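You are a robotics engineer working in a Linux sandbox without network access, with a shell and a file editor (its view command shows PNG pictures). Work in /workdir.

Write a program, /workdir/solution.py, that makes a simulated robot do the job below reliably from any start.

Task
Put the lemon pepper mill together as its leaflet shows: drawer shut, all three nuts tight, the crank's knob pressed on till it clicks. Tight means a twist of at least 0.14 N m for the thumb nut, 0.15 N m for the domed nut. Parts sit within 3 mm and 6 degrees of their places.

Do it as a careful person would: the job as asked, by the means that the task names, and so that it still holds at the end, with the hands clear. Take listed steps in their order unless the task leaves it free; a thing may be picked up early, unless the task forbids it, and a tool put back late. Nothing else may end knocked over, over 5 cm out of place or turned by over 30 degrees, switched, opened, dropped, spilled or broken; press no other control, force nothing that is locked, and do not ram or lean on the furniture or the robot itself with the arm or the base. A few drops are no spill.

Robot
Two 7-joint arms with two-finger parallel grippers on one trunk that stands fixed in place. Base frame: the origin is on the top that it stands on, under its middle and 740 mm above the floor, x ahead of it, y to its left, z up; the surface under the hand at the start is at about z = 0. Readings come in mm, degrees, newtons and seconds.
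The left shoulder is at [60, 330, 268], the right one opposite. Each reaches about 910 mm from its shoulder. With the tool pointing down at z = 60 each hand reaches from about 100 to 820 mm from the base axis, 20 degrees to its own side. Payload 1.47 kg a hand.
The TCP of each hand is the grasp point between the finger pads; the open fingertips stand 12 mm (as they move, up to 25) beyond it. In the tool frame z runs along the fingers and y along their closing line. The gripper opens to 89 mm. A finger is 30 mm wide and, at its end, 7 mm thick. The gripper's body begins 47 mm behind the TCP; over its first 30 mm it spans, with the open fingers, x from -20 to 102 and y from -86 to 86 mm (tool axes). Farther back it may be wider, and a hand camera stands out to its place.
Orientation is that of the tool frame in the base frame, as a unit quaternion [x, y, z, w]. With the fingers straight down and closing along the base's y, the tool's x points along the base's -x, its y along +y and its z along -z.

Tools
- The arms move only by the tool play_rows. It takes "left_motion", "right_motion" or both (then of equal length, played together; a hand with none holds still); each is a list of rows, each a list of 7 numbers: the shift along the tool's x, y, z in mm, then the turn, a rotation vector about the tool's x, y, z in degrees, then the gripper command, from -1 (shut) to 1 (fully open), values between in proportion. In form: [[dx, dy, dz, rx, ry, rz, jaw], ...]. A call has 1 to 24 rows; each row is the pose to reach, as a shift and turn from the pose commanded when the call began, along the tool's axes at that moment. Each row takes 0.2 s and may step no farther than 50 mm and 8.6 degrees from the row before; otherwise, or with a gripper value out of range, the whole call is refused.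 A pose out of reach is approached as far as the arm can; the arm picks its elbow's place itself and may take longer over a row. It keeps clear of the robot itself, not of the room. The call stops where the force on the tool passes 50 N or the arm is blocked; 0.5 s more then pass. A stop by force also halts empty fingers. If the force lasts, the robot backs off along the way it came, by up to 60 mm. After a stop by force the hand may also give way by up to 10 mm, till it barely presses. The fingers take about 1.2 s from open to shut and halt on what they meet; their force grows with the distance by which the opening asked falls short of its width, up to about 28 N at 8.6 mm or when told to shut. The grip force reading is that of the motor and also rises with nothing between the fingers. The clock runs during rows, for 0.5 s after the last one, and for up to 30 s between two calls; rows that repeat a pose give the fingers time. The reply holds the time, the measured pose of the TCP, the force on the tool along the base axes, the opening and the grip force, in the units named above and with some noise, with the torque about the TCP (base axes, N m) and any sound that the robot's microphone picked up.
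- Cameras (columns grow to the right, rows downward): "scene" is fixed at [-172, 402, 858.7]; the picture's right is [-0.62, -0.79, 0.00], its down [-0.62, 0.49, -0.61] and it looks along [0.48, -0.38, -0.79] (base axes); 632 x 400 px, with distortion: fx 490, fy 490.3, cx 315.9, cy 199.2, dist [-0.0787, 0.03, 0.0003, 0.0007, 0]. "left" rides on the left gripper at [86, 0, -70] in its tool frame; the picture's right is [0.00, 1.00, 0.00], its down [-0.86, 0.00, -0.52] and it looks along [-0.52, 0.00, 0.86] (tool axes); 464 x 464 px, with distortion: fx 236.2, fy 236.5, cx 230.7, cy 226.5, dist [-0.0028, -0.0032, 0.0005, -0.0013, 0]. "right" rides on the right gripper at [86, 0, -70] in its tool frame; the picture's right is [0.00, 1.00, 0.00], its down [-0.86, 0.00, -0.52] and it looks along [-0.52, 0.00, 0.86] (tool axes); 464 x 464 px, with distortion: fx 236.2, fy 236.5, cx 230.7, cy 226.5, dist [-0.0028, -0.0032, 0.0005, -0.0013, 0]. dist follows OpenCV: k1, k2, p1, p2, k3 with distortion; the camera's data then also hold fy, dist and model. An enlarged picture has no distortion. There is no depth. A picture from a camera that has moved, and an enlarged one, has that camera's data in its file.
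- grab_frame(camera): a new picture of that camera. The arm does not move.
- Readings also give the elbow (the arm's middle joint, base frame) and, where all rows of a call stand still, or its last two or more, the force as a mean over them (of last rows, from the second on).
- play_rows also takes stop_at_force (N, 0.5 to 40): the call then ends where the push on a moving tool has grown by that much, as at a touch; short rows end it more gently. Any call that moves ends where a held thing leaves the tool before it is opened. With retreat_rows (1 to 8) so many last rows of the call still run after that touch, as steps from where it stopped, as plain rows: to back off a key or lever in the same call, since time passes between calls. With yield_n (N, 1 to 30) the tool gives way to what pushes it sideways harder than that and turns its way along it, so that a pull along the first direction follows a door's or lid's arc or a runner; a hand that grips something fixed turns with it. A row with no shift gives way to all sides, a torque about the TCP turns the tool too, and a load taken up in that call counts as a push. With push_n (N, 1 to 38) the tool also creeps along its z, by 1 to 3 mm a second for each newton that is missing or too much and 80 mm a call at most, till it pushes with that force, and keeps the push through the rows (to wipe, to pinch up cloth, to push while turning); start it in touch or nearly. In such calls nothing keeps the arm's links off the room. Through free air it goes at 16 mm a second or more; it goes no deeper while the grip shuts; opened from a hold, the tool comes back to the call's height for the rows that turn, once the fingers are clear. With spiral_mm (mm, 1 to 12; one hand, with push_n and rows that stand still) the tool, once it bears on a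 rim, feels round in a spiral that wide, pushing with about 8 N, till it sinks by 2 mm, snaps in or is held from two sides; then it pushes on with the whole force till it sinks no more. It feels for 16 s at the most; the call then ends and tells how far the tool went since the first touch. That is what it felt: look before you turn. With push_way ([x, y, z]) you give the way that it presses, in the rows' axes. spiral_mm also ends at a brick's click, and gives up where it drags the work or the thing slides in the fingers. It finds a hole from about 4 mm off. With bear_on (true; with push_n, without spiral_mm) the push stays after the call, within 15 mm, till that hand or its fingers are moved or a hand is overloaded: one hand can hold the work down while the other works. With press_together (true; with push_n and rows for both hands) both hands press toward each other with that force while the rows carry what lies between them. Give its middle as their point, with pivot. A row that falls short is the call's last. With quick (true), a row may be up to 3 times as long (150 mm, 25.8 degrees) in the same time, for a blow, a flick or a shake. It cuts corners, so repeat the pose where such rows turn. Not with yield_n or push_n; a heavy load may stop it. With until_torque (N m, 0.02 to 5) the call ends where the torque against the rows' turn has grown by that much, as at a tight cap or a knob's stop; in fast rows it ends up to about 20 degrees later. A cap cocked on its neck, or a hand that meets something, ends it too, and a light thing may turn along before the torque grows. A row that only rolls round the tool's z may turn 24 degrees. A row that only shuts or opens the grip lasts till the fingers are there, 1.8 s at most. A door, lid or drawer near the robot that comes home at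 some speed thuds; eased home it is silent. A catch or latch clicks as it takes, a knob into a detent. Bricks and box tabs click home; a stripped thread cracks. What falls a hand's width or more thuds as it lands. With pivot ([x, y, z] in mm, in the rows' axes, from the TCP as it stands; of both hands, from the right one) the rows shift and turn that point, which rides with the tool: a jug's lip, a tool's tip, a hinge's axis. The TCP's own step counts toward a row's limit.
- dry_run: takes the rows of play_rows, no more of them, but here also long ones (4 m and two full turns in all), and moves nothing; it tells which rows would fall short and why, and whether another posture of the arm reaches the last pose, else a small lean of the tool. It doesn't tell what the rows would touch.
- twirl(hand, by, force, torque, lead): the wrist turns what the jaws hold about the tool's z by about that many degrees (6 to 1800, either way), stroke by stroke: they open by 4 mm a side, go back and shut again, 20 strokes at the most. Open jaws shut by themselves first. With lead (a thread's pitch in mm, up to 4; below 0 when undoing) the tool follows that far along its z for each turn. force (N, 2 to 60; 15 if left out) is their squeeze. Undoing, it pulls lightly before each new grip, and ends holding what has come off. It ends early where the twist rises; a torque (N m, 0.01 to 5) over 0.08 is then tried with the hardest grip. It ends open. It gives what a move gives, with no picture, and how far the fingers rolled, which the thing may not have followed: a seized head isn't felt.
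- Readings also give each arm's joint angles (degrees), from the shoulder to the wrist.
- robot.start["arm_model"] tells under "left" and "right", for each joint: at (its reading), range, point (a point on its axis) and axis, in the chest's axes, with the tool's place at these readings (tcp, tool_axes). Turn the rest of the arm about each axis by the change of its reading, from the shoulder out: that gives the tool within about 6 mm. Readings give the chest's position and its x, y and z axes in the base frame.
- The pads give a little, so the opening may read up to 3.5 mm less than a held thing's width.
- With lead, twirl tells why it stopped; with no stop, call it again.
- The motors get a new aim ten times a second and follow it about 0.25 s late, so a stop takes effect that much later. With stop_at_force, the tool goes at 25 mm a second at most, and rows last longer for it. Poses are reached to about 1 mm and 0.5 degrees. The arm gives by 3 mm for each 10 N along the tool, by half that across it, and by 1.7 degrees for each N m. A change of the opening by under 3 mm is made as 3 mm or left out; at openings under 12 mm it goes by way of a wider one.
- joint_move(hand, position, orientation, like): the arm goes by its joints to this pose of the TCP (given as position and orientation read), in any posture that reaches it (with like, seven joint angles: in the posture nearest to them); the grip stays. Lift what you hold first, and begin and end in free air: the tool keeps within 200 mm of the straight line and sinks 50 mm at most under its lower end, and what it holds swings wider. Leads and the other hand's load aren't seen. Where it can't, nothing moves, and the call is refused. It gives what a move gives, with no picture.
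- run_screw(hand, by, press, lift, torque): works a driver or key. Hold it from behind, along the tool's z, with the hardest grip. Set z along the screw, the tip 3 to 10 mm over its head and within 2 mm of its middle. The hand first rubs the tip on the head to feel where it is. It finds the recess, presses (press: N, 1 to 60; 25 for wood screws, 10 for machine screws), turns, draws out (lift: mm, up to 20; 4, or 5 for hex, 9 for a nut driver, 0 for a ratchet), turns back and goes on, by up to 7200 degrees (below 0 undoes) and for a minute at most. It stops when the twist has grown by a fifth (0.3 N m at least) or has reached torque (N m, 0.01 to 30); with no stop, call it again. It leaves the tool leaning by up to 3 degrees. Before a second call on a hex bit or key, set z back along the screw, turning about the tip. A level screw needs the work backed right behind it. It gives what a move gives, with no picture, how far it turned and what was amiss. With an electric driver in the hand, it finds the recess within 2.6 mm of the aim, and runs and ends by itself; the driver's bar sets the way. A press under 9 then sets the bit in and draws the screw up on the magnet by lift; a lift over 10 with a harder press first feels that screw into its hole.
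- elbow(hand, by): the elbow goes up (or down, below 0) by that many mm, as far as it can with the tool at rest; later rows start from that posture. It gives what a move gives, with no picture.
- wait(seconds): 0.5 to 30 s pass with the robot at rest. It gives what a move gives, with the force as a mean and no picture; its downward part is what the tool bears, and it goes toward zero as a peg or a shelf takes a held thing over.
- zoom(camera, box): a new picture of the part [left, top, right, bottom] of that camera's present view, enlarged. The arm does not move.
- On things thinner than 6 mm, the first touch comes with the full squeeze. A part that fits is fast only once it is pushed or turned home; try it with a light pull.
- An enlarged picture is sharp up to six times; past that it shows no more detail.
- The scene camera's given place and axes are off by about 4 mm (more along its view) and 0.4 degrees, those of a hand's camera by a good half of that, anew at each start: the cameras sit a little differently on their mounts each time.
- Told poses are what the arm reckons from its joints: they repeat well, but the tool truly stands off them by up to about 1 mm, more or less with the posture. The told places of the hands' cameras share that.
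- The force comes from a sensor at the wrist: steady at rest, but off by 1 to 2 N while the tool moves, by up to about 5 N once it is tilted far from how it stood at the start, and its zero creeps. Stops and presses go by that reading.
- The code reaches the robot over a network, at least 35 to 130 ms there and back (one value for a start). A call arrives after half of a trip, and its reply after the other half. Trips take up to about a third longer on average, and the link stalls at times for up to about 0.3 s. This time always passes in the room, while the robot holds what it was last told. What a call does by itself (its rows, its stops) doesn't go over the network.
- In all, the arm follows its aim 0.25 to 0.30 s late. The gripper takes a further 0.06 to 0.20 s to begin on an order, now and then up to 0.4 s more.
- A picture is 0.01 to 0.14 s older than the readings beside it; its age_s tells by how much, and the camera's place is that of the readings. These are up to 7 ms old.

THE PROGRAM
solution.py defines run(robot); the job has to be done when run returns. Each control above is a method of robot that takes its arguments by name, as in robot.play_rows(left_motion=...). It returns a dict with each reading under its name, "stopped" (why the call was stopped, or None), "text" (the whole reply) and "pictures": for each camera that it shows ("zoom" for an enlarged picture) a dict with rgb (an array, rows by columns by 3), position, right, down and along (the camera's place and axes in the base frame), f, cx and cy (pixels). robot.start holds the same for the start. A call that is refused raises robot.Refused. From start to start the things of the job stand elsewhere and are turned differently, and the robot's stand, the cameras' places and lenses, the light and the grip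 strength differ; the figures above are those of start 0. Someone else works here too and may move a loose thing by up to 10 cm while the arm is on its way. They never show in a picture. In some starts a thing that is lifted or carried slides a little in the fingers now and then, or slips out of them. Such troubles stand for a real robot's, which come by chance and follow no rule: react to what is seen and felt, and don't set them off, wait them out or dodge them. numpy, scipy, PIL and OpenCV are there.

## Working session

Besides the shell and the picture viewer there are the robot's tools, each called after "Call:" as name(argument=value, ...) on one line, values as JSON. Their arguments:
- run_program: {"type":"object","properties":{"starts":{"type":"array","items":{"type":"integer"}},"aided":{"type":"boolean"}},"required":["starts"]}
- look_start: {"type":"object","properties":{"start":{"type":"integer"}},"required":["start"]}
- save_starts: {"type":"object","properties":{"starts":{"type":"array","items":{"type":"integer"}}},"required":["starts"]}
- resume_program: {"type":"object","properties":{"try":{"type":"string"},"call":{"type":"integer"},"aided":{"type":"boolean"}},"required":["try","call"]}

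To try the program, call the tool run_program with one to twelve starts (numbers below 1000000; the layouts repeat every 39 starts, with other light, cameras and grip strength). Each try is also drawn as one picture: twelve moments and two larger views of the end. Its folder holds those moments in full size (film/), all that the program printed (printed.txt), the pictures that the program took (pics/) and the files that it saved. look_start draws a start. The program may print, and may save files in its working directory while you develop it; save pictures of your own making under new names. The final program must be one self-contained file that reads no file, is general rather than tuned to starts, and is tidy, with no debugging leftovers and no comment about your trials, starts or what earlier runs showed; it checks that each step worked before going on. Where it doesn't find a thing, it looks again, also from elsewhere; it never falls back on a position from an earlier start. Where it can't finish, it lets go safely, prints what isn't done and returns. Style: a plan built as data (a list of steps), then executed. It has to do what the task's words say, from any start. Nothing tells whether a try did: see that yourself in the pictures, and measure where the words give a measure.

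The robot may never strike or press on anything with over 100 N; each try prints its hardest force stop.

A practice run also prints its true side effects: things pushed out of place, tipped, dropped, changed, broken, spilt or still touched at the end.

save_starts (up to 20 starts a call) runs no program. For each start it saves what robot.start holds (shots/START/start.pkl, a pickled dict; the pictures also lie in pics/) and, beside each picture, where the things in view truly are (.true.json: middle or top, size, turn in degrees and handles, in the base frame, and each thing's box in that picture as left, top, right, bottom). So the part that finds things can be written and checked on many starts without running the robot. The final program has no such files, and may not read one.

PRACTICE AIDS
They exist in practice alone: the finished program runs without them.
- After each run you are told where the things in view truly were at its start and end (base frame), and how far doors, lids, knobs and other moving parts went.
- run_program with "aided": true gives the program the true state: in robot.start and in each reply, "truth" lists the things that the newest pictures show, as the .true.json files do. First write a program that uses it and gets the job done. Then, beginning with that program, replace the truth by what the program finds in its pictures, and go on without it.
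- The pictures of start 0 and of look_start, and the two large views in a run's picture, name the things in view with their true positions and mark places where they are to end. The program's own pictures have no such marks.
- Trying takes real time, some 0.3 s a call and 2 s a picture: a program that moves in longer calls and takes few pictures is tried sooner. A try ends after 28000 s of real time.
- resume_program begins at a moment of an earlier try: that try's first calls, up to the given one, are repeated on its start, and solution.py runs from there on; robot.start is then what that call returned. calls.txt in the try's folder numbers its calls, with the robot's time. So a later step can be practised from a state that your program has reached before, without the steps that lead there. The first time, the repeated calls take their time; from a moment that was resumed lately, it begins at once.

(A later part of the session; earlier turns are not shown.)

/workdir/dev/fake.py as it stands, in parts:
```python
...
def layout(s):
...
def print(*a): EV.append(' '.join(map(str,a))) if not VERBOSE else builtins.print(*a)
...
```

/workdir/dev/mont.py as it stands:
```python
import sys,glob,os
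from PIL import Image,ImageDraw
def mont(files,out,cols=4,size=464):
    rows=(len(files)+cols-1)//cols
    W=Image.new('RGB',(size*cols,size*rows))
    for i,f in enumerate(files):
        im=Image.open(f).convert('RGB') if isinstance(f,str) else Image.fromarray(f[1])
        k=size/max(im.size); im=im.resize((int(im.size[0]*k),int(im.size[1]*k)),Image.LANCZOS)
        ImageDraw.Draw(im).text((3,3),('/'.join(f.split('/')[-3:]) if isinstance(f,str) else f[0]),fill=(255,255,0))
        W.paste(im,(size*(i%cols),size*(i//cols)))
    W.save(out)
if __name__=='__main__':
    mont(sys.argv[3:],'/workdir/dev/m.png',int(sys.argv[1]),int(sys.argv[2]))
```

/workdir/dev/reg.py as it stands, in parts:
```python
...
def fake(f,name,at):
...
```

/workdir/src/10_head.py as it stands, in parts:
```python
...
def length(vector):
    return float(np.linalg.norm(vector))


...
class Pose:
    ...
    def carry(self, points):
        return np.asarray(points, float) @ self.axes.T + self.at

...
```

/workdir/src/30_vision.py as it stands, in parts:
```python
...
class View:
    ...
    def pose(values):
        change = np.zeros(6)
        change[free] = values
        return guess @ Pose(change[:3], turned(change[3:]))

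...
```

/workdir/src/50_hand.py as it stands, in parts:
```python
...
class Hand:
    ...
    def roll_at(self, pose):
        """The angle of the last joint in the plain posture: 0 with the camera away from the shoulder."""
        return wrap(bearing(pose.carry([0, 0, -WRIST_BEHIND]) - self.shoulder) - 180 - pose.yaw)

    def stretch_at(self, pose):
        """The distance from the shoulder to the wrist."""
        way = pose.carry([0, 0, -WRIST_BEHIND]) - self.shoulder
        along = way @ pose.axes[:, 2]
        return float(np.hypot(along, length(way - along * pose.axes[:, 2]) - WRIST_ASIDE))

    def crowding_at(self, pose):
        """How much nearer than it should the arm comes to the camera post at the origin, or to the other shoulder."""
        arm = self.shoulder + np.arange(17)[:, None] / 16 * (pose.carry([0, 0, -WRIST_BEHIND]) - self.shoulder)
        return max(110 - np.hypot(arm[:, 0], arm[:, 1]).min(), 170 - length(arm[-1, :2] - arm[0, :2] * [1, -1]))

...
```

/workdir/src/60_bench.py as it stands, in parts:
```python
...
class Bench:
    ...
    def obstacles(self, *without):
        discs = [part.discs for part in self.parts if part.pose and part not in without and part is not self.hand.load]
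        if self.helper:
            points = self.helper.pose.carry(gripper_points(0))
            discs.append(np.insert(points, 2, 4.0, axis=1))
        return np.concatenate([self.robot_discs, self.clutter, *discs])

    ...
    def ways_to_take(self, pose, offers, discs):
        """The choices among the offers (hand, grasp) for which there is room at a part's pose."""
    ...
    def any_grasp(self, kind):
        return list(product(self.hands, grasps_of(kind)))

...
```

Call:
run_program(starts=[390,406,407,408])

```text
start 390: the program ran to its end; ended at 1487 s after 1032 calls; force stops 0; side effects: none; picture: runs/055_start390/film.png
truly, at the start (base frame, mm): mill box middle [264.0, 10.0, 44.0], turned -121.0 degrees; mill drawer middle [227.0, 187.0, 20.0], turned -165.0 degrees; ring burr middle [211.0, 341.0, 14.0], turned 68.0 degrees; burr shaft middle [49.0, 207.0, 46.0], turned -117.0 degrees; copper hopper middle [383.0, 287.0, 18.0], turned 102.0 degrees; setting collar middle [120.0, -249.0, 7.0], turned -89.0 degrees; crank middle [389.0, -34.0, 12.0], turned -90.0 degrees; thumb nut middle [163.0, -170.0, 8.0], turned 77.0 degrees; thumb nut middle [430.0, 122.0, 8.0], turned 110.0 degrees; domed nut middle [302.0, -215.0, 10.0], turned -55.0 degrees; crank knob middle [245.0, -292.0, 17.0], turned -117.0 degrees; leaflet middle [563.0, 64.0, 133.0], turned -89.0 degrees; juice glass middle [300.0, -360.0, 31.0], turned -90.0 degrees
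truly, at the end (base frame, mm): mill box middle [263.0, 11.0, 44.0], turned -121.0 degrees; mill drawer middle [248.0, 21.0, 28.0], turned -121.0 degrees; ring burr middle [264.0, 11.0, 70.0], turned 83.0 degrees; burr shaft middle [263.0, 11.0, 102.0], turned 136.0 degrees; copper hopper middle [264.0, 12.0, 92.0], turned 58.0 degrees; setting collar middle [263.0, 11.0, 117.0], turned -75.0 degrees; crank middle [246.0, -19.0, 137.0], turned -119.0 degrees; thumb nut middle [295.0, 65.0, 86.0], turned 21.0 degrees; thumb nut middle [231.0, -42.0, 86.0], turned 156.0 degrees; domed nut middle [263.0, 11.0, 147.0], turned -2.0 degrees; crank knob middle [228.0, -52.0, 151.0], turned -119.0 degrees

start 406: the program ran to its end; ended at 1527 s after 1094 calls; force stops 0; side effects: none; picture: runs/055_start406/film.png
truly, at the start (base frame, mm): mill box middle [338.0, 28.0, 44.0], turned -27.0 degrees; mill drawer middle [224.0, 374.0, 20.0], turned 73.0 degrees; ring burr middle [364.0, 209.0, 14.0], turned -167.0 degrees; burr shaft middle [213.0, 286.0, 46.0], turned 179.0 degrees; copper hopper middle [435.0, 334.0, 18.0], turned -93.0 degrees; setting collar middle [169.0, -167.0, 7.0], turned -110.0 degrees; crank middle [338.0, -133.0, 12.0], turned 175.0 degrees; thumb nut middle [108.0, 103.0, 8.0], turned 126.0 degrees; domed nut middle [386.0, -235.0, 10.0], turned -33.0 degrees; crank knob middle [427.0, 172.0, 17.0], turned -87.0 degrees; leaflet middle [609.0, 99.0, 133.0], turned -89.0 degrees; juice glass middle [350.0, -310.0, 31.0], turned -90.0 degrees
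truly, at the end (base frame, mm): mill box middle [338.0, 29.0, 44.0], turned -27.0 degrees; mill drawer middle [330.0, 13.0, 28.0], turned -27.0 degrees; ring burr middle [338.0, 28.0, 70.0], turned -178.0 degrees; burr shaft middle [338.0, 28.0, 102.0], turned 51.0 degrees; copper hopper middle [337.0, 29.0, 92.0], turned -27.0 degrees; setting collar middle [338.0, 29.0, 117.0], turned -138.0 degrees; crank middle [370.0, 13.0, 137.0], turned -26.0 degrees; thumb nut middle [282.0, 57.0, 86.0], turned -80.0 degrees; thumb nut middle [393.0, 1.0, 86.0], turned 144.0 degrees; domed nut middle [338.0, 28.0, 147.0], turned -69.0 degrees; crank knob middle [403.0, -3.0, 151.0], turned -68.0 degrees
Trying to slide the drawer in: the crank is not where it was.

start 407: the program ran to its end; ended at 1400 s after 1003 calls; force stops 0; side effects: none; picture: runs/055_start407/film.png
truly, at the start (base frame, mm): mill box middle [388.0, 21.0, 44.0], turned -86.0 degrees; mill drawer middle [209.0, -4.0, 20.0], turned 11.0 degrees; ring burr middle [270.0, 242.0, 14.0], turned 168.0 degrees; burr shaft middle [367.0, 140.0, 46.0], turned -83.0 degrees; copper hopper middle [388.0, 266.0, 18.0], turned -70.0 degrees; setting collar middle [180.0, -174.0, 7.0], turned 87.0 degrees; crank middle [376.0, -139.0, 12.0], turned 105.0 degrees; thumb nut middle [282.0, 42.0, 8.0], turned -138.0 degrees; thumb nut middle [293.0, -97.0, 8.0], turned 159.0 degrees; domed nut middle [148.0, 124.0, 10.0], turned 141.0 degrees; crank knob middle [373.0, -249.0, 17.0], turned 169.0 degrees; juice glass middle [350.0, -360.0, 31.0], turned -90.0 degrees; leaflet middle [603.0, 80.0, 133.0], turned -93.0 degrees; large cone middle [260.0, -410.0, 28.0], turned -90.0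 degrees; spouted juice bowl middle [388.0, -475.0, 20.0], turned -90.0 degrees
truly, at the end (base frame, mm): mill box middle [388.0, 20.0, 44.0], turned -86.0 degrees; mill drawer middle [370.0, 20.0, 28.0], turned -86.0 degrees; ring burr middle [388.0, 21.0, 70.0], turned 142.0 degrees; burr shaft middle [388.0, 20.0, 102.0], turned -9.0 degrees; copper hopper middle [388.0, 21.0, 92.0], turned -86.0 degrees; setting collar middle [388.0, 20.0, 117.0], turned 115.0 degrees; crank middle [391.0, -15.0, 137.0], turned -85.0 degrees; thumb nut middle [392.0, -41.0, 86.0], turned -162.0 degrees; thumb nut middle [384.0, 82.0, 86.0], turned -136.0 degrees; domed nut middle [388.0, 20.0, 147.0], turned 95.0 degrees; crank knob middle [395.0, -51.0, 151.0], turned 169.0 degrees

start 408: the program ran to its end; ended at 1696 s after 1227 calls; force stops 0; side effects: none; picture: runs/055_start408/film.png
truly, at the start (base frame, mm): mill box middle [356.0, 237.0, 44.0], turned -65.0 degrees; mill drawer middle [146.0, 490.0, 20.0], turned 71.0 degrees; ring burr middle [239.0, 371.0, 14.0], turned -10.0 degrees; burr shaft middle [335.0, 523.0, 46.0], turned 30.0 degrees; copper hopper middle [432.0, 531.0, 18.0], turned -72.0 degrees; setting collar middle [428.0, -38.0, 7.0], turned 105.0 degrees; crank middle [411.0, 70.0, 12.0], turned -73.0 degrees; thumb nut middle [245.0, 316.0, 8.0], turned 100.0 degrees; thumb nut middle [210.0, 160.0, 8.0], turned -110.0 degrees; domed nut middle [489.0, 102.0, 10.0], turned -123.0 degrees; crank knob middle [318.0, 41.0, 17.0], turned -164.0 degrees; juice glass middle [350.0, -110.0, 31.0], turned -90.0 degrees; large cone middle [260.0, -160.0, 28.0], turned -90.0 degrees; spouted juice bowl middle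 [388.0, -225.0, 20.0], turned -90.0 degrees; leaflet middle [618.0, 282.0, 133.0], turned -90.0 degrees
truly, at the end (base frame, mm): mill box middle [358.0, 239.0, 44.0], turned -36.0 degrees; mill drawer middle [348.0, 224.0, 28.0], turned -36.0 degrees; ring burr middle [358.0, 240.0, 70.0], turned -48.0 degrees; burr shaft middle [359.0, 239.0, 102.0], turned -48.0 degrees; copper hopper middle [358.0, 239.0, 92.0], turned -36.0 degrees; setting collar middle [359.0, 239.0, 117.0], turned 112.0 degrees; crank middle [387.0, 219.0, 137.0], turned -34.0 degrees; thumb nut middle [408.0, 202.0, 86.0], turned 78.0 degrees; thumb nut middle [308.0, 276.0, 86.0], turned 163.0 degrees; domed nut middle [359.0, 239.0, 147.0], turned -80.0 degrees; crank knob middle [418.0, 198.0, 151.0], turned -142.0 degrees; juicer base middle [331.0, -375.0, 54.0], turned -90.0 degrees; drive spindle middle [245.0, -500.0, 39.0], turned -90.0 degrees; leaflet middle [609.0, -375.0, 133.0], turned -90.0 degrees; pulp strainer middle [405.0, -525.0, 15.0], turned -90.0 degrees; spindle holder middle [245.0, -500.0, 12.0], turned -90.0 degrees
Trying to set the hopper on: the hopper is not where it was.
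Trying to set the second thumb nut on: the right hand was stopped: stopped in row 6 (right hand): the held thing left the tool; the commanded pose is now the measured one.
```

View /workdir/runs/055_start408/film.png

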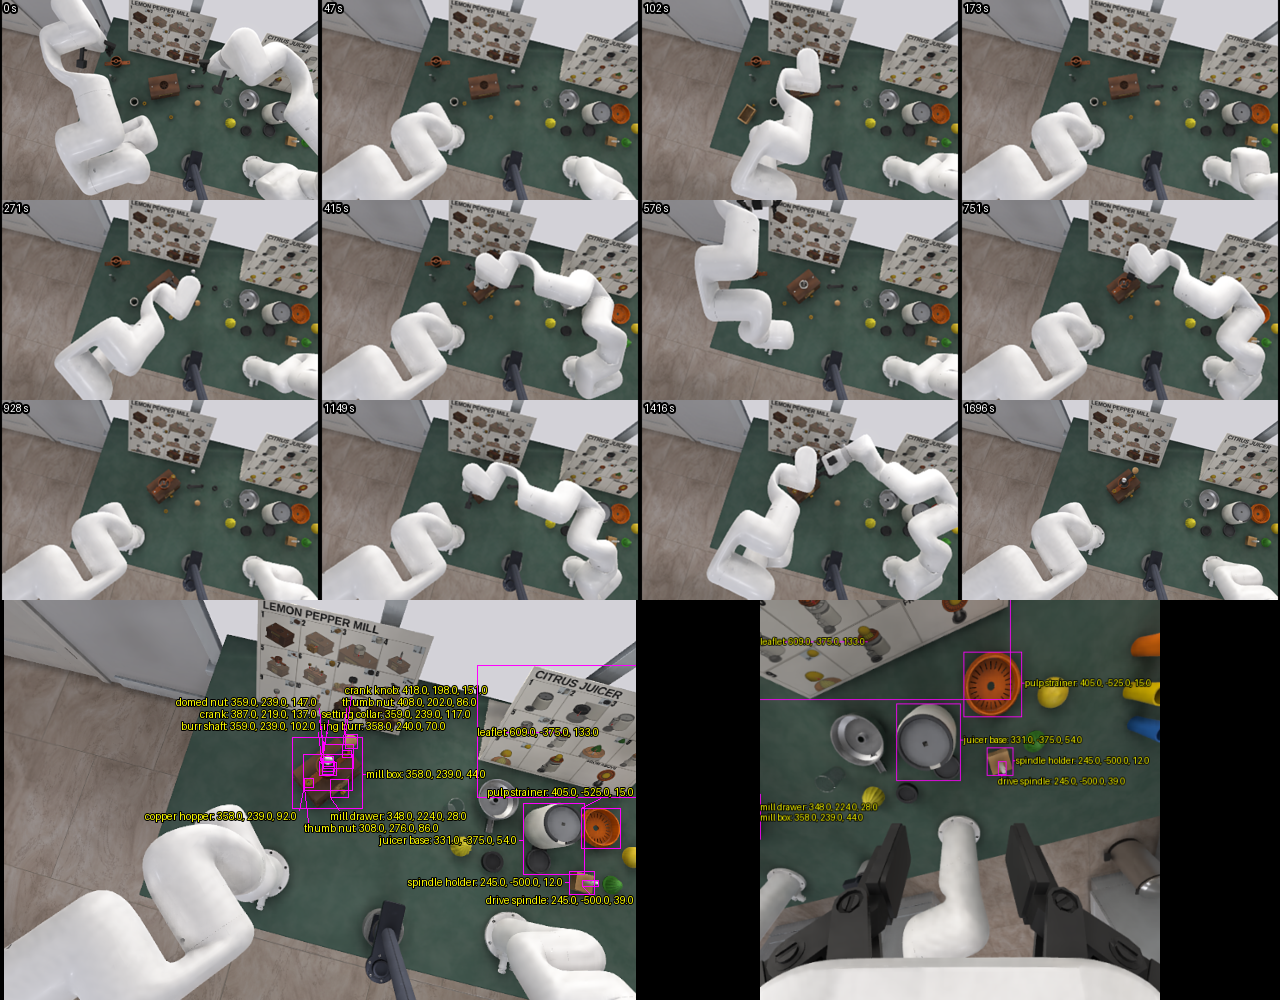

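```bash
cd /workdir; ls runs/055_start408 | head; head -c 600 runs/055_start408/printed.txt; tail -5 runs/055_start408/calls.txt
```

```text
calls.txt
film
film.png
pics
printed.txt
solution.py
Trying to set the hopper on: the hopper is not where it was.
Trying to set the second thumb nut on: the right hand was stopped: stopped in row 6 (right hand): the held thing left the tool; the commanded pose is now the measured one.
1223 1686.5 s play_rows
1224 1688.5 s play_rows
1225 1688.6 s dry_run
1226 1694.0 s play_rows
1227 1695.5 s play_rows
```

Call:
run_program(starts=[411,413,415,416,419,420,422,424])

```text
start 411: the program ran to its end; ended at 2556 s after 1787 calls; force stops 0; side effects: none; picture: runs/056_start411/film.png
truly, at the start (base frame, mm): mill box middle [377.0, -2.0, 44.0], turned 91.0 degrees; mill drawer middle [134.0, 29.0, 20.0], turned -144.0 degrees; ring burr middle [144.0, 165.0, 14.0], turned 38.0 degrees; burr shaft middle [371.0, 355.0, 46.0], turned -104.0 degrees; copper hopper middle [349.0, 194.0, 18.0], turned -157.0 degrees; setting collar middle [263.0, 53.0, 7.0], turned 92.0 degrees; crank middle [290.0, -177.0, 12.0], turned 82.0 degrees; thumb nut middle [211.0, -86.0, 8.0], turned -118.0 degrees; thumb nut middle [120.0, -131.0, 8.0], turned -67.0 degrees; domed nut middle [349.0, -257.0, 10.0], turned 5.0 degrees; crank knob middle [69.0, -177.0, 17.0], turned 10.0 degrees; leaflet middle [555.0, 29.0, 133.0], turned -88.0 degrees; juice glass middle [300.0, -360.0, 31.0], turned -90.0 degrees; spouted juice bowl middle [338.0, -475.0, 20.0], turned -90.0 degrees; large cone middle [210.0, -410.0, 28.0], turned -90.0 degrees
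truly, at the end (base frame, mm): mill box middle [346.0, -32.0, 44.0], turned 166.0 degrees; mill drawer middle [350.0, -14.0, 28.0], turned 166.0 degrees; ring burr middle [346.0, -32.0, 70.0], turned 9.0 degrees; burr shaft middle [345.0, -32.0, 102.0], turned -26.0 degrees; copper hopper middle [346.0, -32.0, 92.0], turned 165.0 degrees; setting collar middle [345.0, -32.0, 117.0], turned 40.0 degrees; crank middle [311.0, -25.0, 137.0], turned 168.0 degrees; thumb nut middle [406.0, -47.0, 86.0], turned -28.0 degrees; thumb nut middle [286.0, -17.0, 86.0], turned 59.0 degrees; domed nut middle [345.0, -32.0, 147.0], turned 123.0 degrees; crank knob middle [274.0, -17.0, 151.0], turned 25.0 degrees
Trying to set the hopper on: the hopper is not where it was.
Trying to set the first thumb nut on: the left hand was stopped: stopped in row 8 (left hand): the held thing left the tool; the commanded pose is now the measured one.
Trying to set the crank on: the right hand was stopped: stopped in row 1 (right hand): the held thing left the tool; the commanded pose is now the measured one.
Trying to set the domed nut on: the left hand was stopped: stopped in row 7 (left hand): the held thing left the tool; the commanded pose is now the measured one.
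Trying to set the domed nut on: the right hand was stopped: stopped in row 4 (right hand): the held thing left the tool; the commanded pose is now the measured one.
Trying to set the domed nut on: the domed nut does not sit in its place.

start 413: the program ran to its end; ended at 2240 s after 1558 calls; force stops 0; side effects: none; picture: runs/056_start413/film.png
truly, at the start (base frame, mm): mill box middle [342.0, -38.0, 44.0], turned -118.0 degrees; mill drawer middle [171.0, 208.0, 20.0], turned -120.0 degrees; ring burr middle [326.0, 318.0, 14.0], turned -178.0 degrees; burr shaft middle [384.0, 321.0, 46.0], turned 86.0 degrees; copper hopper middle [350.0, 180.0, 18.0], turned 171.0 degrees; setting collar middle [232.0, -221.0, 7.0], turned 105.0 degrees; crank middle [143.0, -18.0, 12.0], turned 158.0 degrees; thumb nut middle [150.0, -321.0, 8.0], turned 111.0 degrees; thumb nut middle [352.0, 99.0, 8.0], turned 169.0 degrees; domed nut middle [286.0, -172.0, 10.0], turned -153.0 degrees; crank knob middle [162.0, -143.0, 17.0], turned -155.0 degrees; leaflet middle [560.0, 111.0, 133.0], turned -90.0 degrees
truly, at the end (base frame, mm): mill box middle [342.0, -38.0, 44.0], turned -119.0 degrees; mill drawer middle [326.0, -29.0, 28.0], turned -119.0 degrees; ring burr middle [342.0, -37.0, 70.0], turned 93.0 degrees; burr shaft middle [342.0, -37.0, 102.0], turned 60.0 degrees; copper hopper middle [342.0, -37.0, 92.0], turned -118.0 degrees; setting collar middle [361.0, -240.0, 7.0], turned 97.0 degrees; crank middle [143.0, -18.0, 12.0], turned 158.0 degrees; thumb nut middle [150.0, -321.0, 8.0], turned 111.0 degrees; thumb nut middle [312.0, -92.0, 86.0], turned -40.0 degrees; domed nut middle [271.0, -209.0, 10.0], turned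 -65.0 degrees; crank knob middle [196.0, -150.0, 17.0], turned -156.0 degrees; spouted juice bowl middle [338.0, -475.0, 20.0], turned -90.0 degrees; juice glass middle [300.0, -360.0, 31.0], turned -90.0 degrees; juicer base middle [281.0, -625.0, 54.0], turned -90.0 degrees; leaflet middle [559.0, -625.0, 133.0], turned -90.0 degrees; large cone middle [210.0, -410.0, 28.0], turned -90.0 degrees
Trying to set the second thumb nut on: no hand can get at the second thumb nut.
Trying to set the second thumb nut on: no hand can get at the second thumb nut.
Trying to set the second thumb nut on: no hand can get at the second thumb nut.
Trying to set the second thumb nut on: no hand can get at the second thumb nut.
Trying to set the second thumb nut on: no hand can get at the second thumb nut.
Trying to set the second thumb nut on: no hand can get at the second thumb nut.
Trying to set the second thumb nut on: no hand can get at the second thumb nut.
Trying to set the second thumb nut on: no hand can get at the second thumb nut.
Not done: set the second thumb nut on; tighten the second thumb nut; set the collar on; set the crank on; set the domed nut on; tighten the domed nut; turn the crank along the box; set the knob on; press the knob on; true the crank.

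start 415: the program ran to its end; ended at 1387 s after 1022 calls; force stops 0; side effects: none; picture: runs/056_start415/film.png
truly, at the start (base frame, mm): mill box middle [411.0, 176.0, 44.0], turned -180.0 degrees; mill drawer middle [257.0, 293.0, 20.0], turned -146.0 degrees; ring burr middle [203.0, 132.0, 14.0], turned -16.0 degrees; copper hopper middle [367.0, 351.0, 18.0], turned -95.0 degrees; setting collar middle [229.0, -14.0, 7.0], turned -5.0 degrees; crank middle [454.0, -127.0, 12.0], turned -4.0 degrees; thumb nut middle [440.0, 351.0, 8.0], turned 122.0 degrees; thumb nut middle [223.0, 66.0, 8.0], turned 127.0 degrees; domed nut middle [396.0, -36.0, 10.0], turned 166.0 degrees; crank knob middle [259.0, -104.0, 17.0], turned 157.0 degrees; juice glass middle [350.0, -210.0, 31.0], turned -90.0 degrees; leaflet middle [605.0, 165.0, 133.0], turned -90.0 degrees; large cone middle [260.0, -260.0, 28.0], turned -90.0 degrees; spouted juice bowl middle [388.0, -325.0, 20.0], turned -90.0 degrees
truly, at the end (base frame, mm): mill box middle [413.0, 175.0, 44.0], turned -120.0 degrees; mill drawer middle [397.0, 183.0, 28.0], turned -120.0 degrees; ring burr middle [413.0, 175.0, 70.0], turned -62.0 degrees; burr shaft middle [412.0, 174.0, 102.0], turned 138.0 degrees; copper hopper middle [413.0, 175.0, 92.0], turned -119.0 degrees; setting collar middle [413.0, 174.0, 117.0], turned 38.0 degrees; crank middle [396.0, 143.0, 137.0], turned -118.0 degrees; thumb nut middle [382.0, 121.0, 86.0], turned -58.0 degrees; thumb nut middle [444.0, 229.0, 86.0], turned -155.0 degrees; domed nut middle [412.0, 174.0, 147.0], turned -73.0 degrees; crank knob middle [379.0, 110.0, 151.0], turned 138.0 degrees

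start 416: the program ran to its end; ended at 1323 s after 975 calls; force stops 0; side effects: none; picture: runs/056_start416/film.png
truly, at the start (base frame, mm): mill box middle [342.0, 36.0, 44.0], turned -89.0 degrees; mill drawer middle [183.0, 202.0, 20.0], turned -41.0 degrees; ring burr middle [318.0, 194.0, 14.0], turned 21.0 degrees; burr shaft middle [123.0, 68.0, 46.0], turned -64.0 degrees; copper hopper middle [444.0, 238.0, 18.0], turned 74.0 degrees; setting collar middle [449.0, -252.0, 7.0], turned 145.0 degrees; crank middle [193.0, -35.0, 12.0], turned 14.0 degrees; thumb nut middle [272.0, -81.0, 8.0], turned 157.0 degrees; thumb nut middle [197.0, 46.0, 8.0], turned -138.0 degrees; domed nut middle [453.0, 78.0, 10.0], turned 43.0 degrees; crank knob middle [447.0, 14.0, 17.0], turned 135.0 degrees; leaflet middle [609.0, 50.0, 133.0], turned -90.0 degrees; juice glass middle [350.0, -360.0, 31.0], turned -90.0 degrees; large cone middle [260.0, -410.0, 28.0], turned -90.0 degrees
truly, at the end (base frame, mm): mill box middle [343.0, 37.0, 44.0], turned -134.0 degrees; mill drawer middle [329.0, 49.0, 28.0], turned -134.0 degrees; ring burr middle [343.0, 37.0, 70.0], turned -25.0 degrees; burr shaft middle [343.0, 37.0, 102.0], turned -140.0 degrees; copper hopper middle [344.0, 37.0, 92.0], turned 47.0 degrees; setting collar middle [343.0, 37.0, 117.0], turned 176.0 degrees; crank middle [319.0, 11.0, 137.0], turned -133.0 degrees; thumb nut middle [386.0, 82.0, 86.0], turned 140.0 degrees; thumb nut middle [300.0, -8.0, 86.0], turned 82.0 degrees; domed nut middle [343.0, 37.0, 147.0], turned -98.0 degrees; crank knob middle [294.0, -16.0, 151.0], turned -133.0 degrees; juice glass middle [350.0, -360.0, 31.0], turned -90.0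 degrees; spouted juice bowl middle [388.0, -475.0, 20.0], turned -90.0 degrees; juicer base middle [331.0, -625.0, 54.0], turned -90.0 degrees; large cone middle [260.0, -410.0, 28.0], turned -90.0 degrees; drip coaster middle [240.0, -500.0, 8.0], turned -90.0 degrees

start 419: the program ran to its end; ended at 1474 s after 1050 calls; force stops 0; side effects: none; picture: runs/056_start419/film.png
truly, at the start (base frame, mm): mill box middle [367.0, 35.0, 44.0], turned -149.0 degrees; mill drawer middle [201.0, 344.0, 20.0], turned 45.0 degrees; ring burr middle [215.0, 96.0, 14.0], turned 102.0 degrees; burr shaft middle [333.0, 346.0, 46.0], turned 94.0 degrees; copper hopper middle [438.0, 229.0, 18.0], turned -79.0 degrees; setting collar middle [199.0, -59.0, 7.0], turned 69.0 degrees; crank middle [475.0, -243.0, 12.0], turned 76.0 degrees; thumb nut middle [285.0, -174.0, 8.0], turned -153.0 degrees; thumb nut middle [283.0, -112.0, 8.0], turned -28.0 degrees; domed nut middle [155.0, 43.0, 10.0], turned -94.0 degrees; crank knob middle [204.0, -271.0, 17.0], turned -113.0 degrees; leaflet middle [604.0, 107.0, 133.0], turned -87.0 degrees; juice glass middle [350.0, -310.0, 31.0], turned -90.0 degrees; large cone middle [260.0, -360.0, 28.0], turned -90.0 degrees; spouted juice bowl middle [388.0, -425.0, 20.0], turned -90.0 degrees; drip coaster middle [240.0, -450.0, 8.0], turned -90.0 degrees
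truly, at the end (base frame, mm): mill box middle [367.0, 35.0, 44.0], turned -150.0 degrees; mill drawer middle [358.0, 51.0, 28.0], turned -150.0 degrees; ring burr middle [367.0, 35.0, 70.0], turned 102.0 degrees; burr shaft middle [367.0, 35.0, 102.0], turned -163.0 degrees; copper hopper middle [368.0, 35.0, 92.0], turned -150.0 degrees; setting collar middle [367.0, 35.0, 117.0], turned 100.0 degrees; crank middle [337.0, 17.0, 137.0], turned -149.0 degrees; thumb nut middle [420.0, 67.0, 86.0], turned -122.0 degrees; thumb nut middle [313.0, 4.0, 86.0], turned 52.0 degrees; domed nut middle [367.0, 35.0, 147.0], turned -59.0 degrees; crank knob middle [305.0, -2.0, 151.0], turned -102.0 degrees
Trying to set the ring burr in: the ring burr is not where it was.
Trying to set the shaft in: the shaft has slipped in the fingers.

start 420: the program ran to its end; ended at 1433 s after 1016 calls; force stops 0; side effects: none; picture: runs/056_start420/film.png
truly, at the start (base frame, mm): mill box middle [348.0, 8.0, 44.0], turned -76.0 degrees; mill drawer middle [191.0, 187.0, 20.0], turned 108.0 degrees; ring burr middle [212.0, -92.0, 14.0], turned 10.0 degrees; burr shaft middle [202.0, 358.0, 46.0], turned -12.0 degrees; copper hopper middle [312.0, 262.0, 18.0], turned -95.0 degrees; setting collar middle [346.0, -233.0, 7.0], turned 159.0 degrees; crank middle [111.0, -120.0, 12.0], turned -133.0 degrees; thumb nut middle [331.0, 139.0, 8.0], turned -177.0 degrees; thumb nut middle [124.0, -238.0, 8.0], turned 30.0 degrees; domed nut middle [74.0, 96.0, 10.0], turned -108.0 degrees; crank knob middle [243.0, -210.0, 17.0], turned 124.0 degrees; leaflet middle [565.0, 49.0, 133.0], turned -89.0 degrees; juice glass middle [300.0, -360.0, 31.0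], turned -90.0 degrees; large cone middle [210.0, -410.0, 28.0], turned -90.0 degrees; spouted juice bowl middle [338.0, -475.0, 20.0], turned -90.0 degrees; drip coaster middle [190.0, -500.0, 8.0], turned -90.0 degrees
truly, at the end (base frame, mm): mill box middle [348.0, 8.0, 44.0], turned -77.0 degrees; mill drawer middle [330.0, 3.0, 28.0], turned -77.0 degrees; ring burr middle [348.0, 9.0, 70.0], turned 51.0 degrees; burr shaft middle [348.0, 8.0, 102.0], turned -89.0 degrees; copper hopper middle [348.0, 9.0, 92.0], turned -76.0 degrees; setting collar middle [348.0, 9.0, 117.0], turned 172.0 degrees; crank middle [357.0, -25.0, 137.0], turned -75.0 degrees; thumb nut middle [333.0, 68.0, 86.0], turned -17.0 degrees; thumb nut middle [362.0, -52.0, 86.0], turned -85.0 degrees; domed nut middle [348.0, 8.0, 147.0], turned 60.0 degrees; crank knob middle [367.0, -61.0, 151.0], turned 169.0 degrees

start 422: the program ran to its end; ended at 1620 s after 1197 calls; force stops 0; side effects: none; picture: runs/056_start422/film.png
truly, at the start (base frame, mm): mill box middle [316.0, 405.0, 44.0], turned -80.0 degrees; mill drawer middle [149.0, 498.0, 20.0], turned -38.0 degrees; ring burr middle [242.0, 632.0, 14.0], turned 9.0 degrees; burr shaft middle [131.0, 656.0, 46.0], turned -2.0 degrees; copper hopper middle [362.0, 602.0, 18.0], turned 165.0 degrees; setting collar middle [297.0, 160.0, 7.0], turned -130.0 degrees; crank middle [439.0, 318.0, 12.0], turned 91.0 degrees; thumb nut middle [366.0, 268.0, 8.0], turned -31.0 degrees; thumb nut middle [214.0, 33.0, 8.0], turned 7.0 degrees; domed nut middle [290.0, 75.0, 10.0], turned -66.0 degrees; crank knob middle [213.0, 256.0, 17.0], turned -173.0 degrees; juice glass middle [350.0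, -10.0, 31.0], turned -90.0 degrees; spouted juice bowl middle [388.0, -125.0, 20.0], turned -90.0 degrees; large cone middle [260.0, -60.0, 28.0], turned -90.0 degrees; leaflet middle [609.0, -275.0, 133.0], turned -90.0 degrees; juicer base middle [331.0, -275.0, 54.0], turned -90.0 degrees
truly, at the end (base frame, mm): mill box middle [349.0, 440.0, 44.0], turned -125.0 degrees; mill drawer middle [334.0, 451.0, 28.0], turned -125.0 degrees; ring burr middle [349.0, 441.0, 70.0], turned 47.0 degrees; burr shaft middle [348.0, 440.0, 102.0], turned -137.0 degrees; copper hopper middle [349.0, 441.0, 92.0], turned -125.0 degrees; setting collar middle [349.0, 440.0, 117.0], turned -76.0 degrees; crank middle [329.0, 411.0, 137.0], turned -124.0 degrees; thumb nut middle [313.0, 389.0, 86.0], turned -12.0 degrees; thumb nut middle [385.0, 491.0, 86.0], turned 138.0 degrees; domed nut middle [348.0, 440.0, 147.0], turned 97.0 degrees; crank knob middle [308.0, 381.0, 151.0], turned -135.0 degrees; leaflet middle [583.0, 301.0, 133.0], turned -86.0 degrees
Trying to set the first thumb nut on: the first thumb nut is not where it was.

start 424: the program ran to its end; ended at 1601 s after 1123 calls; force stops 0; side effects: none; picture: runs/056_start424/film.png
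truly, at the start (base frame, mm): mill box middle [393.0, 79.0, 44.0], turned 32.0 degrees; mill drawer middle [83.0, 163.0, 20.0], turned 178.0 degrees; ring burr middle [254.0, 343.0, 14.0], turned 78.0 degrees; burr shaft middle [248.0, 236.0, 46.0], turned -112.0 degrees; copper hopper middle [400.0, 328.0, 18.0], turned -34.0 degrees; setting collar middle [186.0, -6.0, 7.0], turned -178.0 degrees; crank middle [440.0, -77.0, 12.0], turned -122.0 degrees; thumb nut middle [198.0, -203.0, 8.0], turned 17.0 degrees; thumb nut middle [354.0, -70.0, 8.0], turned -49.0 degrees; domed nut middle [258.0, -34.0, 10.0], turned 76.0 degrees; crank knob middle [153.0, -145.0, 17.0], turned -27.0 degrees; leaflet middle [605.0, 182.0, 133.0], turned -91.0 degrees; juice glass middle [350.0, -310.0, 31.0], turned -90.0 degrees; large cone middle [260.0, -360.0, 28.0], turned -90.0 degrees
truly, at the end (base frame, mm): mill box middle [363.0, 110.0, 44.0], turned 17.0 degrees; mill drawer middle [368.0, 93.0, 28.0], turned 17.0 degrees; ring burr middle [364.0, 110.0, 70.0], turned 64.0 degrees; burr shaft middle [364.0, 110.0, 102.0], turned -86.0 degrees; copper hopper middle [364.0, 110.0, 92.0], turned 17.0 degrees; setting collar middle [365.0, 111.0, 117.0], turned -166.0 degrees; crank middle [398.0, 121.0, 137.0], turned 18.0 degrees; thumb nut middle [422.0, 129.0, 86.0], turned 39.0 degrees; thumb nut middle [304.0, 92.0, 86.0], turned -16.0 degrees; domed nut middle [364.0, 110.0, 147.0], turned -28.0 degrees; crank knob middle [433.0, 133.0, 151.0], turned 8.0 degrees
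Trying to set the crank on: the crank is not where it was.
```

```bash
cd /workdir; cat dev/fake.py | cut -c1-250; cat dev/fw.py | cut -c1-250; python3 -c "
exec(open('dev/L.py').read().split('if __name__')[0])
for t in layout(23): print(t['name'],t['centre'])"; awk '{print $4}' runs/056_start413/calls.txt | uniq -c | awk '$1>6 && $2=="dry_run"' | head -40
```

```text
# kinematic stand-in for the robot: finds dead ends of the planning. usage: fake.py first last mode
exec(open('/workdir/dev/B.py').read())
import json,time,builtins
def frames():
    f=sys._getframe(2); out={}
    while f: out.setdefault(f.f_code.co_name,f.f_locals); f=f.f_back
    return out
def blocked(h,pose):
    w=pose.carry([0,0,-WRIST_BEHIND]); o=h.shoulder*[1,-1,1]
    if not 140<h.stretch_at(pose)<650: return 'reach'
    for z in (-100,-180,-260):
        p=pose.carry([0,0,z])
        if length((p-o)[:2])<(160 if p[2]>480 else 135): return 'other arm'
        if length(p[:2])<85: return 'post'
    a,b=h.shoulder[:2],w[:2]; t=np.clip(-a@(b-a)/((b-a)@(b-a)),0,1)
    if length(a+t*(b-a))<80: return 'post'
def play(h,poses,**o):
    for p in poses:
        if blocked(h,p):
            log('BLOCKED',h.side,blocked(h,p),ps(p),'stretch %.0f roll %.0f'%(h.stretch_at(p),h.roll_at(p)),'from',ps(h.aim),list(frames())[:6]); break
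        h.pose=p
    h.aim=poses[-1]; h.stopped=None; h.text='snap' if 'push_n' in o else ''
def feel(h,pose,force=4,stride=4):
    fr=frames(); who=list(fr)[0]; L=fr[who]; met=False
    if who=='put_down' and stride==1: met,pose=True,L['tool']
    if who=='push_shut' and stride==.5: met,pose=True,L['box'].pose@pushing_pose(-2,L['yaw'])
    if who=='set_on' and 'attempt' in L: met,pose=True,L['tool'](0)
    if who=='lay_on_ledge' and stride<1: met,pose=True,L['tool'](0,9 if stride==.4 else 0)
    h.follow([pose]); return met or who=='press_on'
def open_to(h,o):
    fr=frames(); who=list(fr)[0]; L=fr[who]
    if o==0: o={'take':lambda:L['grasp'].hold.width,'grip':lambda:L['nut'].kind.hold.width-1,'hold_crank':lambda:20}.get(who,lambda:0)()
    h.opening=min(o,89)
def swing(h,pose): h.pose=h.aim=pose; STAT['swings']+=1
Hand.play,Hand.feel,Hand.open_to,Hand.swing=play,feel,open_to,swing
Hand.rest=lambda h,s=0:None
Hand.can_follow=lambda h,poses:not any(blocked(h,a.toward(b,t)) for a,b in zip([h.aim]+poses,poses) for t in np.linspace(0,1,2+int(length(b.at-a.at)/20))[1:])
def noise(b,part):
    if part is not b.hand.load: b.update(part,(part.pose@flat(*rng.normal(0,.35,2)))) if not part.fitted else None
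    return 0
Bench.measure=lambda b,part,reach=5:noise(b,part)
Bench.make_out=lambda b,p:look(b,p)
def look(b,part):
    upright=part.kind.upright; size=max(np.abs(k.contour()[:,:2]-upright.middle).max() for k in postures(upright))
    spot=Part(part.name,replace(upright,edges=circle(*upright.middle,.7*upright.height,size)),part.pose); b.turn_to(spot,b.hands); b.look_from(viewpoints(spot,leans=(0,25)),spot); return True
def free_spot(b,part,at,r,floor=0):
    for _ in range(300):
        p=flat(*at[:2]+rng.uniform(-r,r,2),0,rng.uniform(0,360)); P=p.carry(part.kind.footprint())
        if gap(P,b.obstacles(part))>(3 if DROP else 15) and b.stands_on_table(P) and 0<p.at[0]<560: return p
def measure_load(b,has_slid=False):
    h=b.hand; part=h.load
    if DROP and rng.random()<.25:
        start=FROM[0]; k=postures(part.kind); part.kind=k[rng.integers(len(k))]
        part.pose=free_spot(b,part,start+(h.pose.at-start)*rng.random(),60) or free_spot(b,part,start,200)
        EV.append('drop %s %d %s'%(part.name,k.index(part.kind),part.pose.at[:2].round())); h.opening=0
        raise Trouble('fell')
Bench.measure_load=measure_load
FROM=[None]; _take=Bench.take
def take(b,part,offers):
    FROM[0]=part.pose.at; ok=_take(b,part,offers); STAT['takes']+=ok; return ok
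Bench.take=take
def take_stock(b):
    b.turn_to(b.box,b.fitters()); b.still_there(b.box)
    for h in b.hands: b.use(h); h.opening=89
    b.in_doubt=False
Bench.take_stock=take_stock
def stroke(*a): return True
def wrench(*a): return [.3,.3]
def fit_crank(bench):
    crank=bench.part('crank'); yaws=[crank.pose.yaw+t for t in range(0,360,45)]
    for side in (-50,50):
        bench.look_from([p.shifted(side*crank.pose.axes[:,1]) for p in viewpoints(crank,yaws)],crank); yaws=[bench.hand.aim.yaw]
    return True
def layout(s):
    T={}
    for f in glob.glob('/workdir/shots/%d/pics/*.true.json'%s):
        d=json.load(open(f))
        for t in (d if isinstance(d,list) else d.get('things',d)): T[(t['name'],tuple(t['centre']))]=t
    T=list(T.values()); g=[t for t in T if t['name']=='juice glass'][0]['centre']
    b=load_bench('049_start7',1); dx,dy=g[0]-350,g[1]-90
    b.clutter=b.clutter[(b.clutter[:,1]<200)]+[dx,dy,0,0]
    lf=[t['centre'] for t in T if t['name']=='leaflet' and t['centre'][1]>g[1]] or [(609+dx,500+dy)]
    b.clutter=np.concatenate([b.clutter,[(lf[0][0]-82+x,lf[0][1]+y,6.5,min(270,12+1.8*x)) for x in range(0,240,9) for y in range(-215,216,9)]])
    b.on_table=(GRID[...,0]>-55)&(GRID[...,0]<640+dx)&(GRID[...,1]<g[1]+880)&(GRID[...,1]>-590)&(GRID[...,1]<990)
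    for p in b.parts: p.pose=None
    for t in T:
        p=[p for p in b.parts if p.kind is KINDS.get(t['name']) and not p.pose]
        if p: p[0].pose=true_pose(t)
    box=b.box.pose
    for p in b.parts:
        if not p.pose: p.pose=free_spot(b,p,box.at+[0,200,0],150)
    for h in b.hands:
        h.pose=h.aim=way_back(h)[2]; h.force=np.zeros(3)
        h.mount_error=np.ones(6)*h.reaches(*[pointing_down(*box.at[:2], z, bearing(box.at - h.shoulder) - 180 - roll) @ flat(aside) for roll, z, aside in ((-110, 160, 0), (-40, 230, -20), (30, 150, 30), (110, 190, -10))])
    b.hand=None; b.use(b.hands[1]); return b
def trial(seed,mode):
    global rng,DROP,EV,STAT,B
    rng=np.random.default_rng(seed); DROP=False; EV=[]; STAT=dict(swings=0,takes=0); B=b=layout(seed%39); t0=time.time()
    when=rng.integers(1,13) if mode>=1 else -1
    if not b.fitters(): return builtins.print(seed,'NO FITTERS')
    for n,step in enumerate(PLAN):
        if n==0: continue
        if n==when:
            p=b.part(step.part); DROP=False
            if not p.fitted: p.pose=free_spot(b,p,p.pose.at,70) or p.pose; EV.append('moved %s %s'%(p.name,p.pose.at[:2].round()))
        DROP=mode>=2
        if not carry_out(b,step,b.recover): p=b.part(step.part); P=p.pose.carry(p.kind.contour()); return builtins.print(seed,'FAIL',p.name,postures(p.kind.upright).index(p.kind),'gaps box %.0f robot %.0f clutter %.0f'%tuple(gap(P,d,99) for d in (b.b
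    carry_out(b,LAST_STEP,b.free_hands)
    builtins.print(seed,'ok',STAT['takes'],STAT['swings']//4,'%.0fs'%(time.time()-t0),[e for e in EV if e.startswith('Try') and 'fell.' not in e] or '',flush=True)
def print(*a): EV.append(' '.join(map(str,a))) if not VERBOSE else builtins.print(*a)
if __name__=='__main__':
    VERBOSE=len(sys.argv)>4
    for seed in (eval(sys.argv[1]) if ',' in sys.argv[1] else range(int(sys.argv[1]),int(sys.argv[2]))): trial(seed,int(sys.argv[3]))
# why does a fake trial fail: fw.py mode seeds
import sys
args=sys.argv[1:]
exec(open('/workdir/dev/fake.py').read().split("if __name__")[0])
from PIL import Image
from collections import Counter
ims=[]
for s in args[1:]:
    trial(int(s),int(args[0])); b=B
    p=next((b.part(st.part) for st in PLAN[1:] if not b.part(st.part).fitted),None)
    if p is None: continue
    D=b.obstacles(p)
    RR=sorted([(gap((p.pose@g.tool).carry(gripper_points(g.hold.width+g.hold.spare)),D),i) for i,g in enumerate(grasps_of(p.kind))],reverse=True)
    builtins.print('  at',ps(p.pose),'box',ps(b.box.pose),'ways',len(b.ways_to_take(p.pose,b.any_grasp(p.kind),D)))
    for r,i in RR[:3]:
        g=grasps_of(p.kind)[i]; t=p.pose@g.tool; P=gripper_points(g.hold.width+g.hold.spare); k=np.argmin([gap(t.carry(q[None]),D) for q in P])
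        builtins.print('   room %.1f yaw %.0f lean %.0f cost %.1f'%(r,t.yaw,t.dip,g.cost),P[k].round(),[(h.side[0],round(h.stretch_at(t)),round(h.roll_at(t)),round(h.crowding_at(t))) for h in b.hands])
    ims.append((s,draw(b)[1]))
mill box [342.0, -38.0, 44.0]
mill drawer [171.0, 208.0, 20.0]
ring burr [326.0, 318.0, 14.0]
burr shaft [384.0, 321.0, 46.0]
copper hopper [350.0, 180.0, 18.0]
setting collar [232.0, -221.0, 7.0]
crank [143.0, -18.0, 12.0]
thumb nut [150.0, -321.0, 8.0]
thumb nut [352.0, 99.0, 8.0]
domed nut [286.0, -172.0, 10.0]
crank knob [162.0, -143.0, 17.0]
leaflet [560.0, 111.0, 133.0]
juice glass [300.0, -360.0, 31.0]
large cone [210.0, -410.0, 28.0]
```

View /workdir/runs/056_start413/film.png

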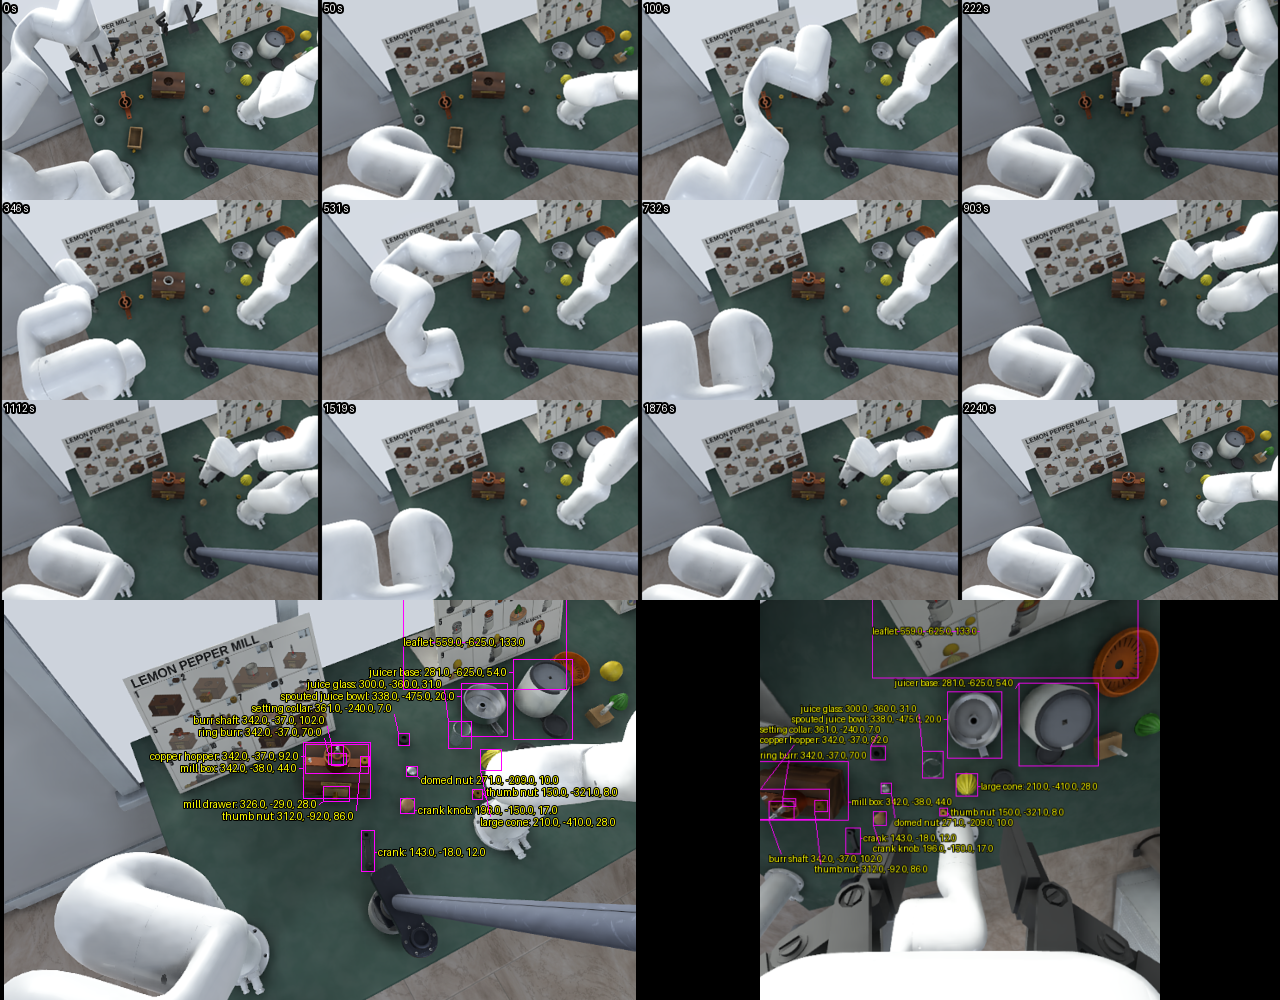

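```bash
cd /workdir && awk '$2>640 && $2<900 {print $4}' runs/056_start413/calls.txt | uniq -c | awk '{printf "%s×%s ", $2,$1}' | cut -c1-900; echo; cat > dev/t43.py <<'E'
exec(open('/workdir/dev/fake.py').read().split("if __name__")[0])
print=builtins.print
rng=np.random.default_rng(0); DROP=False; STAT=dict(swings=0,takes=0)
b=layout(23); p=min(b.parts,key=lambda p:length(p.pose.at-[150,-321,0])); D=b.obstacles(p)
for c,h,(a,t),g in sorted(b.ways_to_take(p.pose,b.any_grasp(p.kind),D),key=lambda c:c[0]):
    print('%.1f'%c,h.side,'yaw %.0f lean %.0f'%(t.yaw,t.dip),'stretch %.0f roll %.0f crowd %.0f'%(h.stretch_at(t),h.roll_at(t),h.crowding_at(t)),t.carry([0,0,-247]).round())
print('closest parts to shoulders / post in all layouts')
L=[]
for s in range(39):
    b=layout(s)
    for p in b.parts:
        d=min(length((p.pose.at-h.shoulder)[:2]) for h in b.hands)
        if d<135: L.append((round(d),s,p.name,p.pose.at[:2].round().tolist(),len(b.ways_to_take(p.pose,b.any_grasp(p.kind),b.obstacles(p)))))
for l in sorted(L): print(l)
E
python3 dev/t43.py
```

```text
play_rows×16 wait×1 zoom×1 dry_run×5 play_rows×2 joint_move×4 dry_run×3 play_rows×1 joint_move×4 dry_run×1 play_rows×3 wait×1 zoom×1 play_rows×5 wait×1 zoom×1 play_rows×1 dry_run×1 play_rows×6 wait×1 zoom×1 dry_run×5 play_rows×2 joint_move×4 dry_run×3 play_rows×1 joint_move×4 dry_run×1 play_rows×3 wait×1 zoom×1 play_rows×4 wait×1 zoom×1 play_rows×1 dry_run×1 play_rows×6 wait×1 zoom×1 dry_run×5 play_rows×2 joint_move×4 dry_run×3 play_rows×2 wait×1 zoom×1 play_rows×6 wait×1 zoom×1 play_rows×1 dry_run×1 play_rows×6 wait×1 zoom×1 dry_run×1 play_rows×1 joint_move×4 dry_run×5 play_rows×1 joint_move×4 dry_run×2 wait×1 play_rows×2 dry_run×1 play_rows×1 joint_move×4 dry_run×5 play_rows×1 joint_move×4 dry_run×3 play_rows×2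 wait×1 zoom×1 play_rows×3 

21.1 left yaw -159 lean 30 stretch 565 roll -92 crowd -49 [ 272. -274.  245.]
21.6 left yaw -159 lean 30 stretch 565 roll -92 crowd -49 [ 272. -274.  245.]
24.4 left yaw -174 lean 15 stretch 586 roll -83 crowd 15 [ 214. -314.  269.]
24.9 left yaw -174 lean 15 stretch 586 roll -83 crowd 15 [ 214. -314.  270.]
25.3 right yaw -159 lean 30 stretch 154 roll -6 crowd -225 [ 272. -274.  245.]
25.8 right yaw -159 lean 30 stretch 154 roll -6 crowd -225 [ 272. -274.  245.]
28.5 left yaw -159 lean 15 stretch 568 roll -97 crowd 5 [ 221. -294.  269.]
29.0 left yaw -159 lean 15 stretch 568 roll -97 crowd 5 [ 221. -294.  269.]
31.6 left yaw -144 lean 15 stretch 549 roll -112 crowd 9 [ 212. -276.  269.]
32.1 left yaw -144 lean 15 stretch 549 roll -112 crowd 9 [ 212. -276.  269.]
34.5 left yaw -174 lean 15 stretch 588 roll -82 crowd 3 [ 226. -313.  269.]
35.0 left yaw -174 lean 15 stretch 588 roll -82 crowd 3 [ 226. -313.  269.]
closest parts to shoulders / post in all layouts
(90, 23, 'first thumb nut', [150.0, -321.0], 12)
(102, 0, 'collar', [120.0, -248.0], 29)
(108, 38, 'domed nut', [133.0, 409.0], 8)
(109, 1, 'second thumb nut', [130.0, -246.0], 90)
(109, 9, 'shaft', [169.0, 333.0], 42)
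(112, 30, 'second thumb nut', [124.0, -238.0], 90)
(113, 6, 'first thumb nut', [153.0, 265.0], 104)
(116, 7, 'domed nut', [110.0, 435.0], 3)
(116, 35, 'second thumb nut', [104.0, 222.0], 74)
(122, 8, 'shaft', [179.0, 358.0], 48)
(123, 0, 'shaft', [49.0, 207.0], 43)
(127, 9, 'ring burr', [68.0, 203.0], 75)
(131, 15, 'knob', [165.0, -252.0], 63)
(133, 10, 'first thumb nut', [184.0, 377.0], 46)
```

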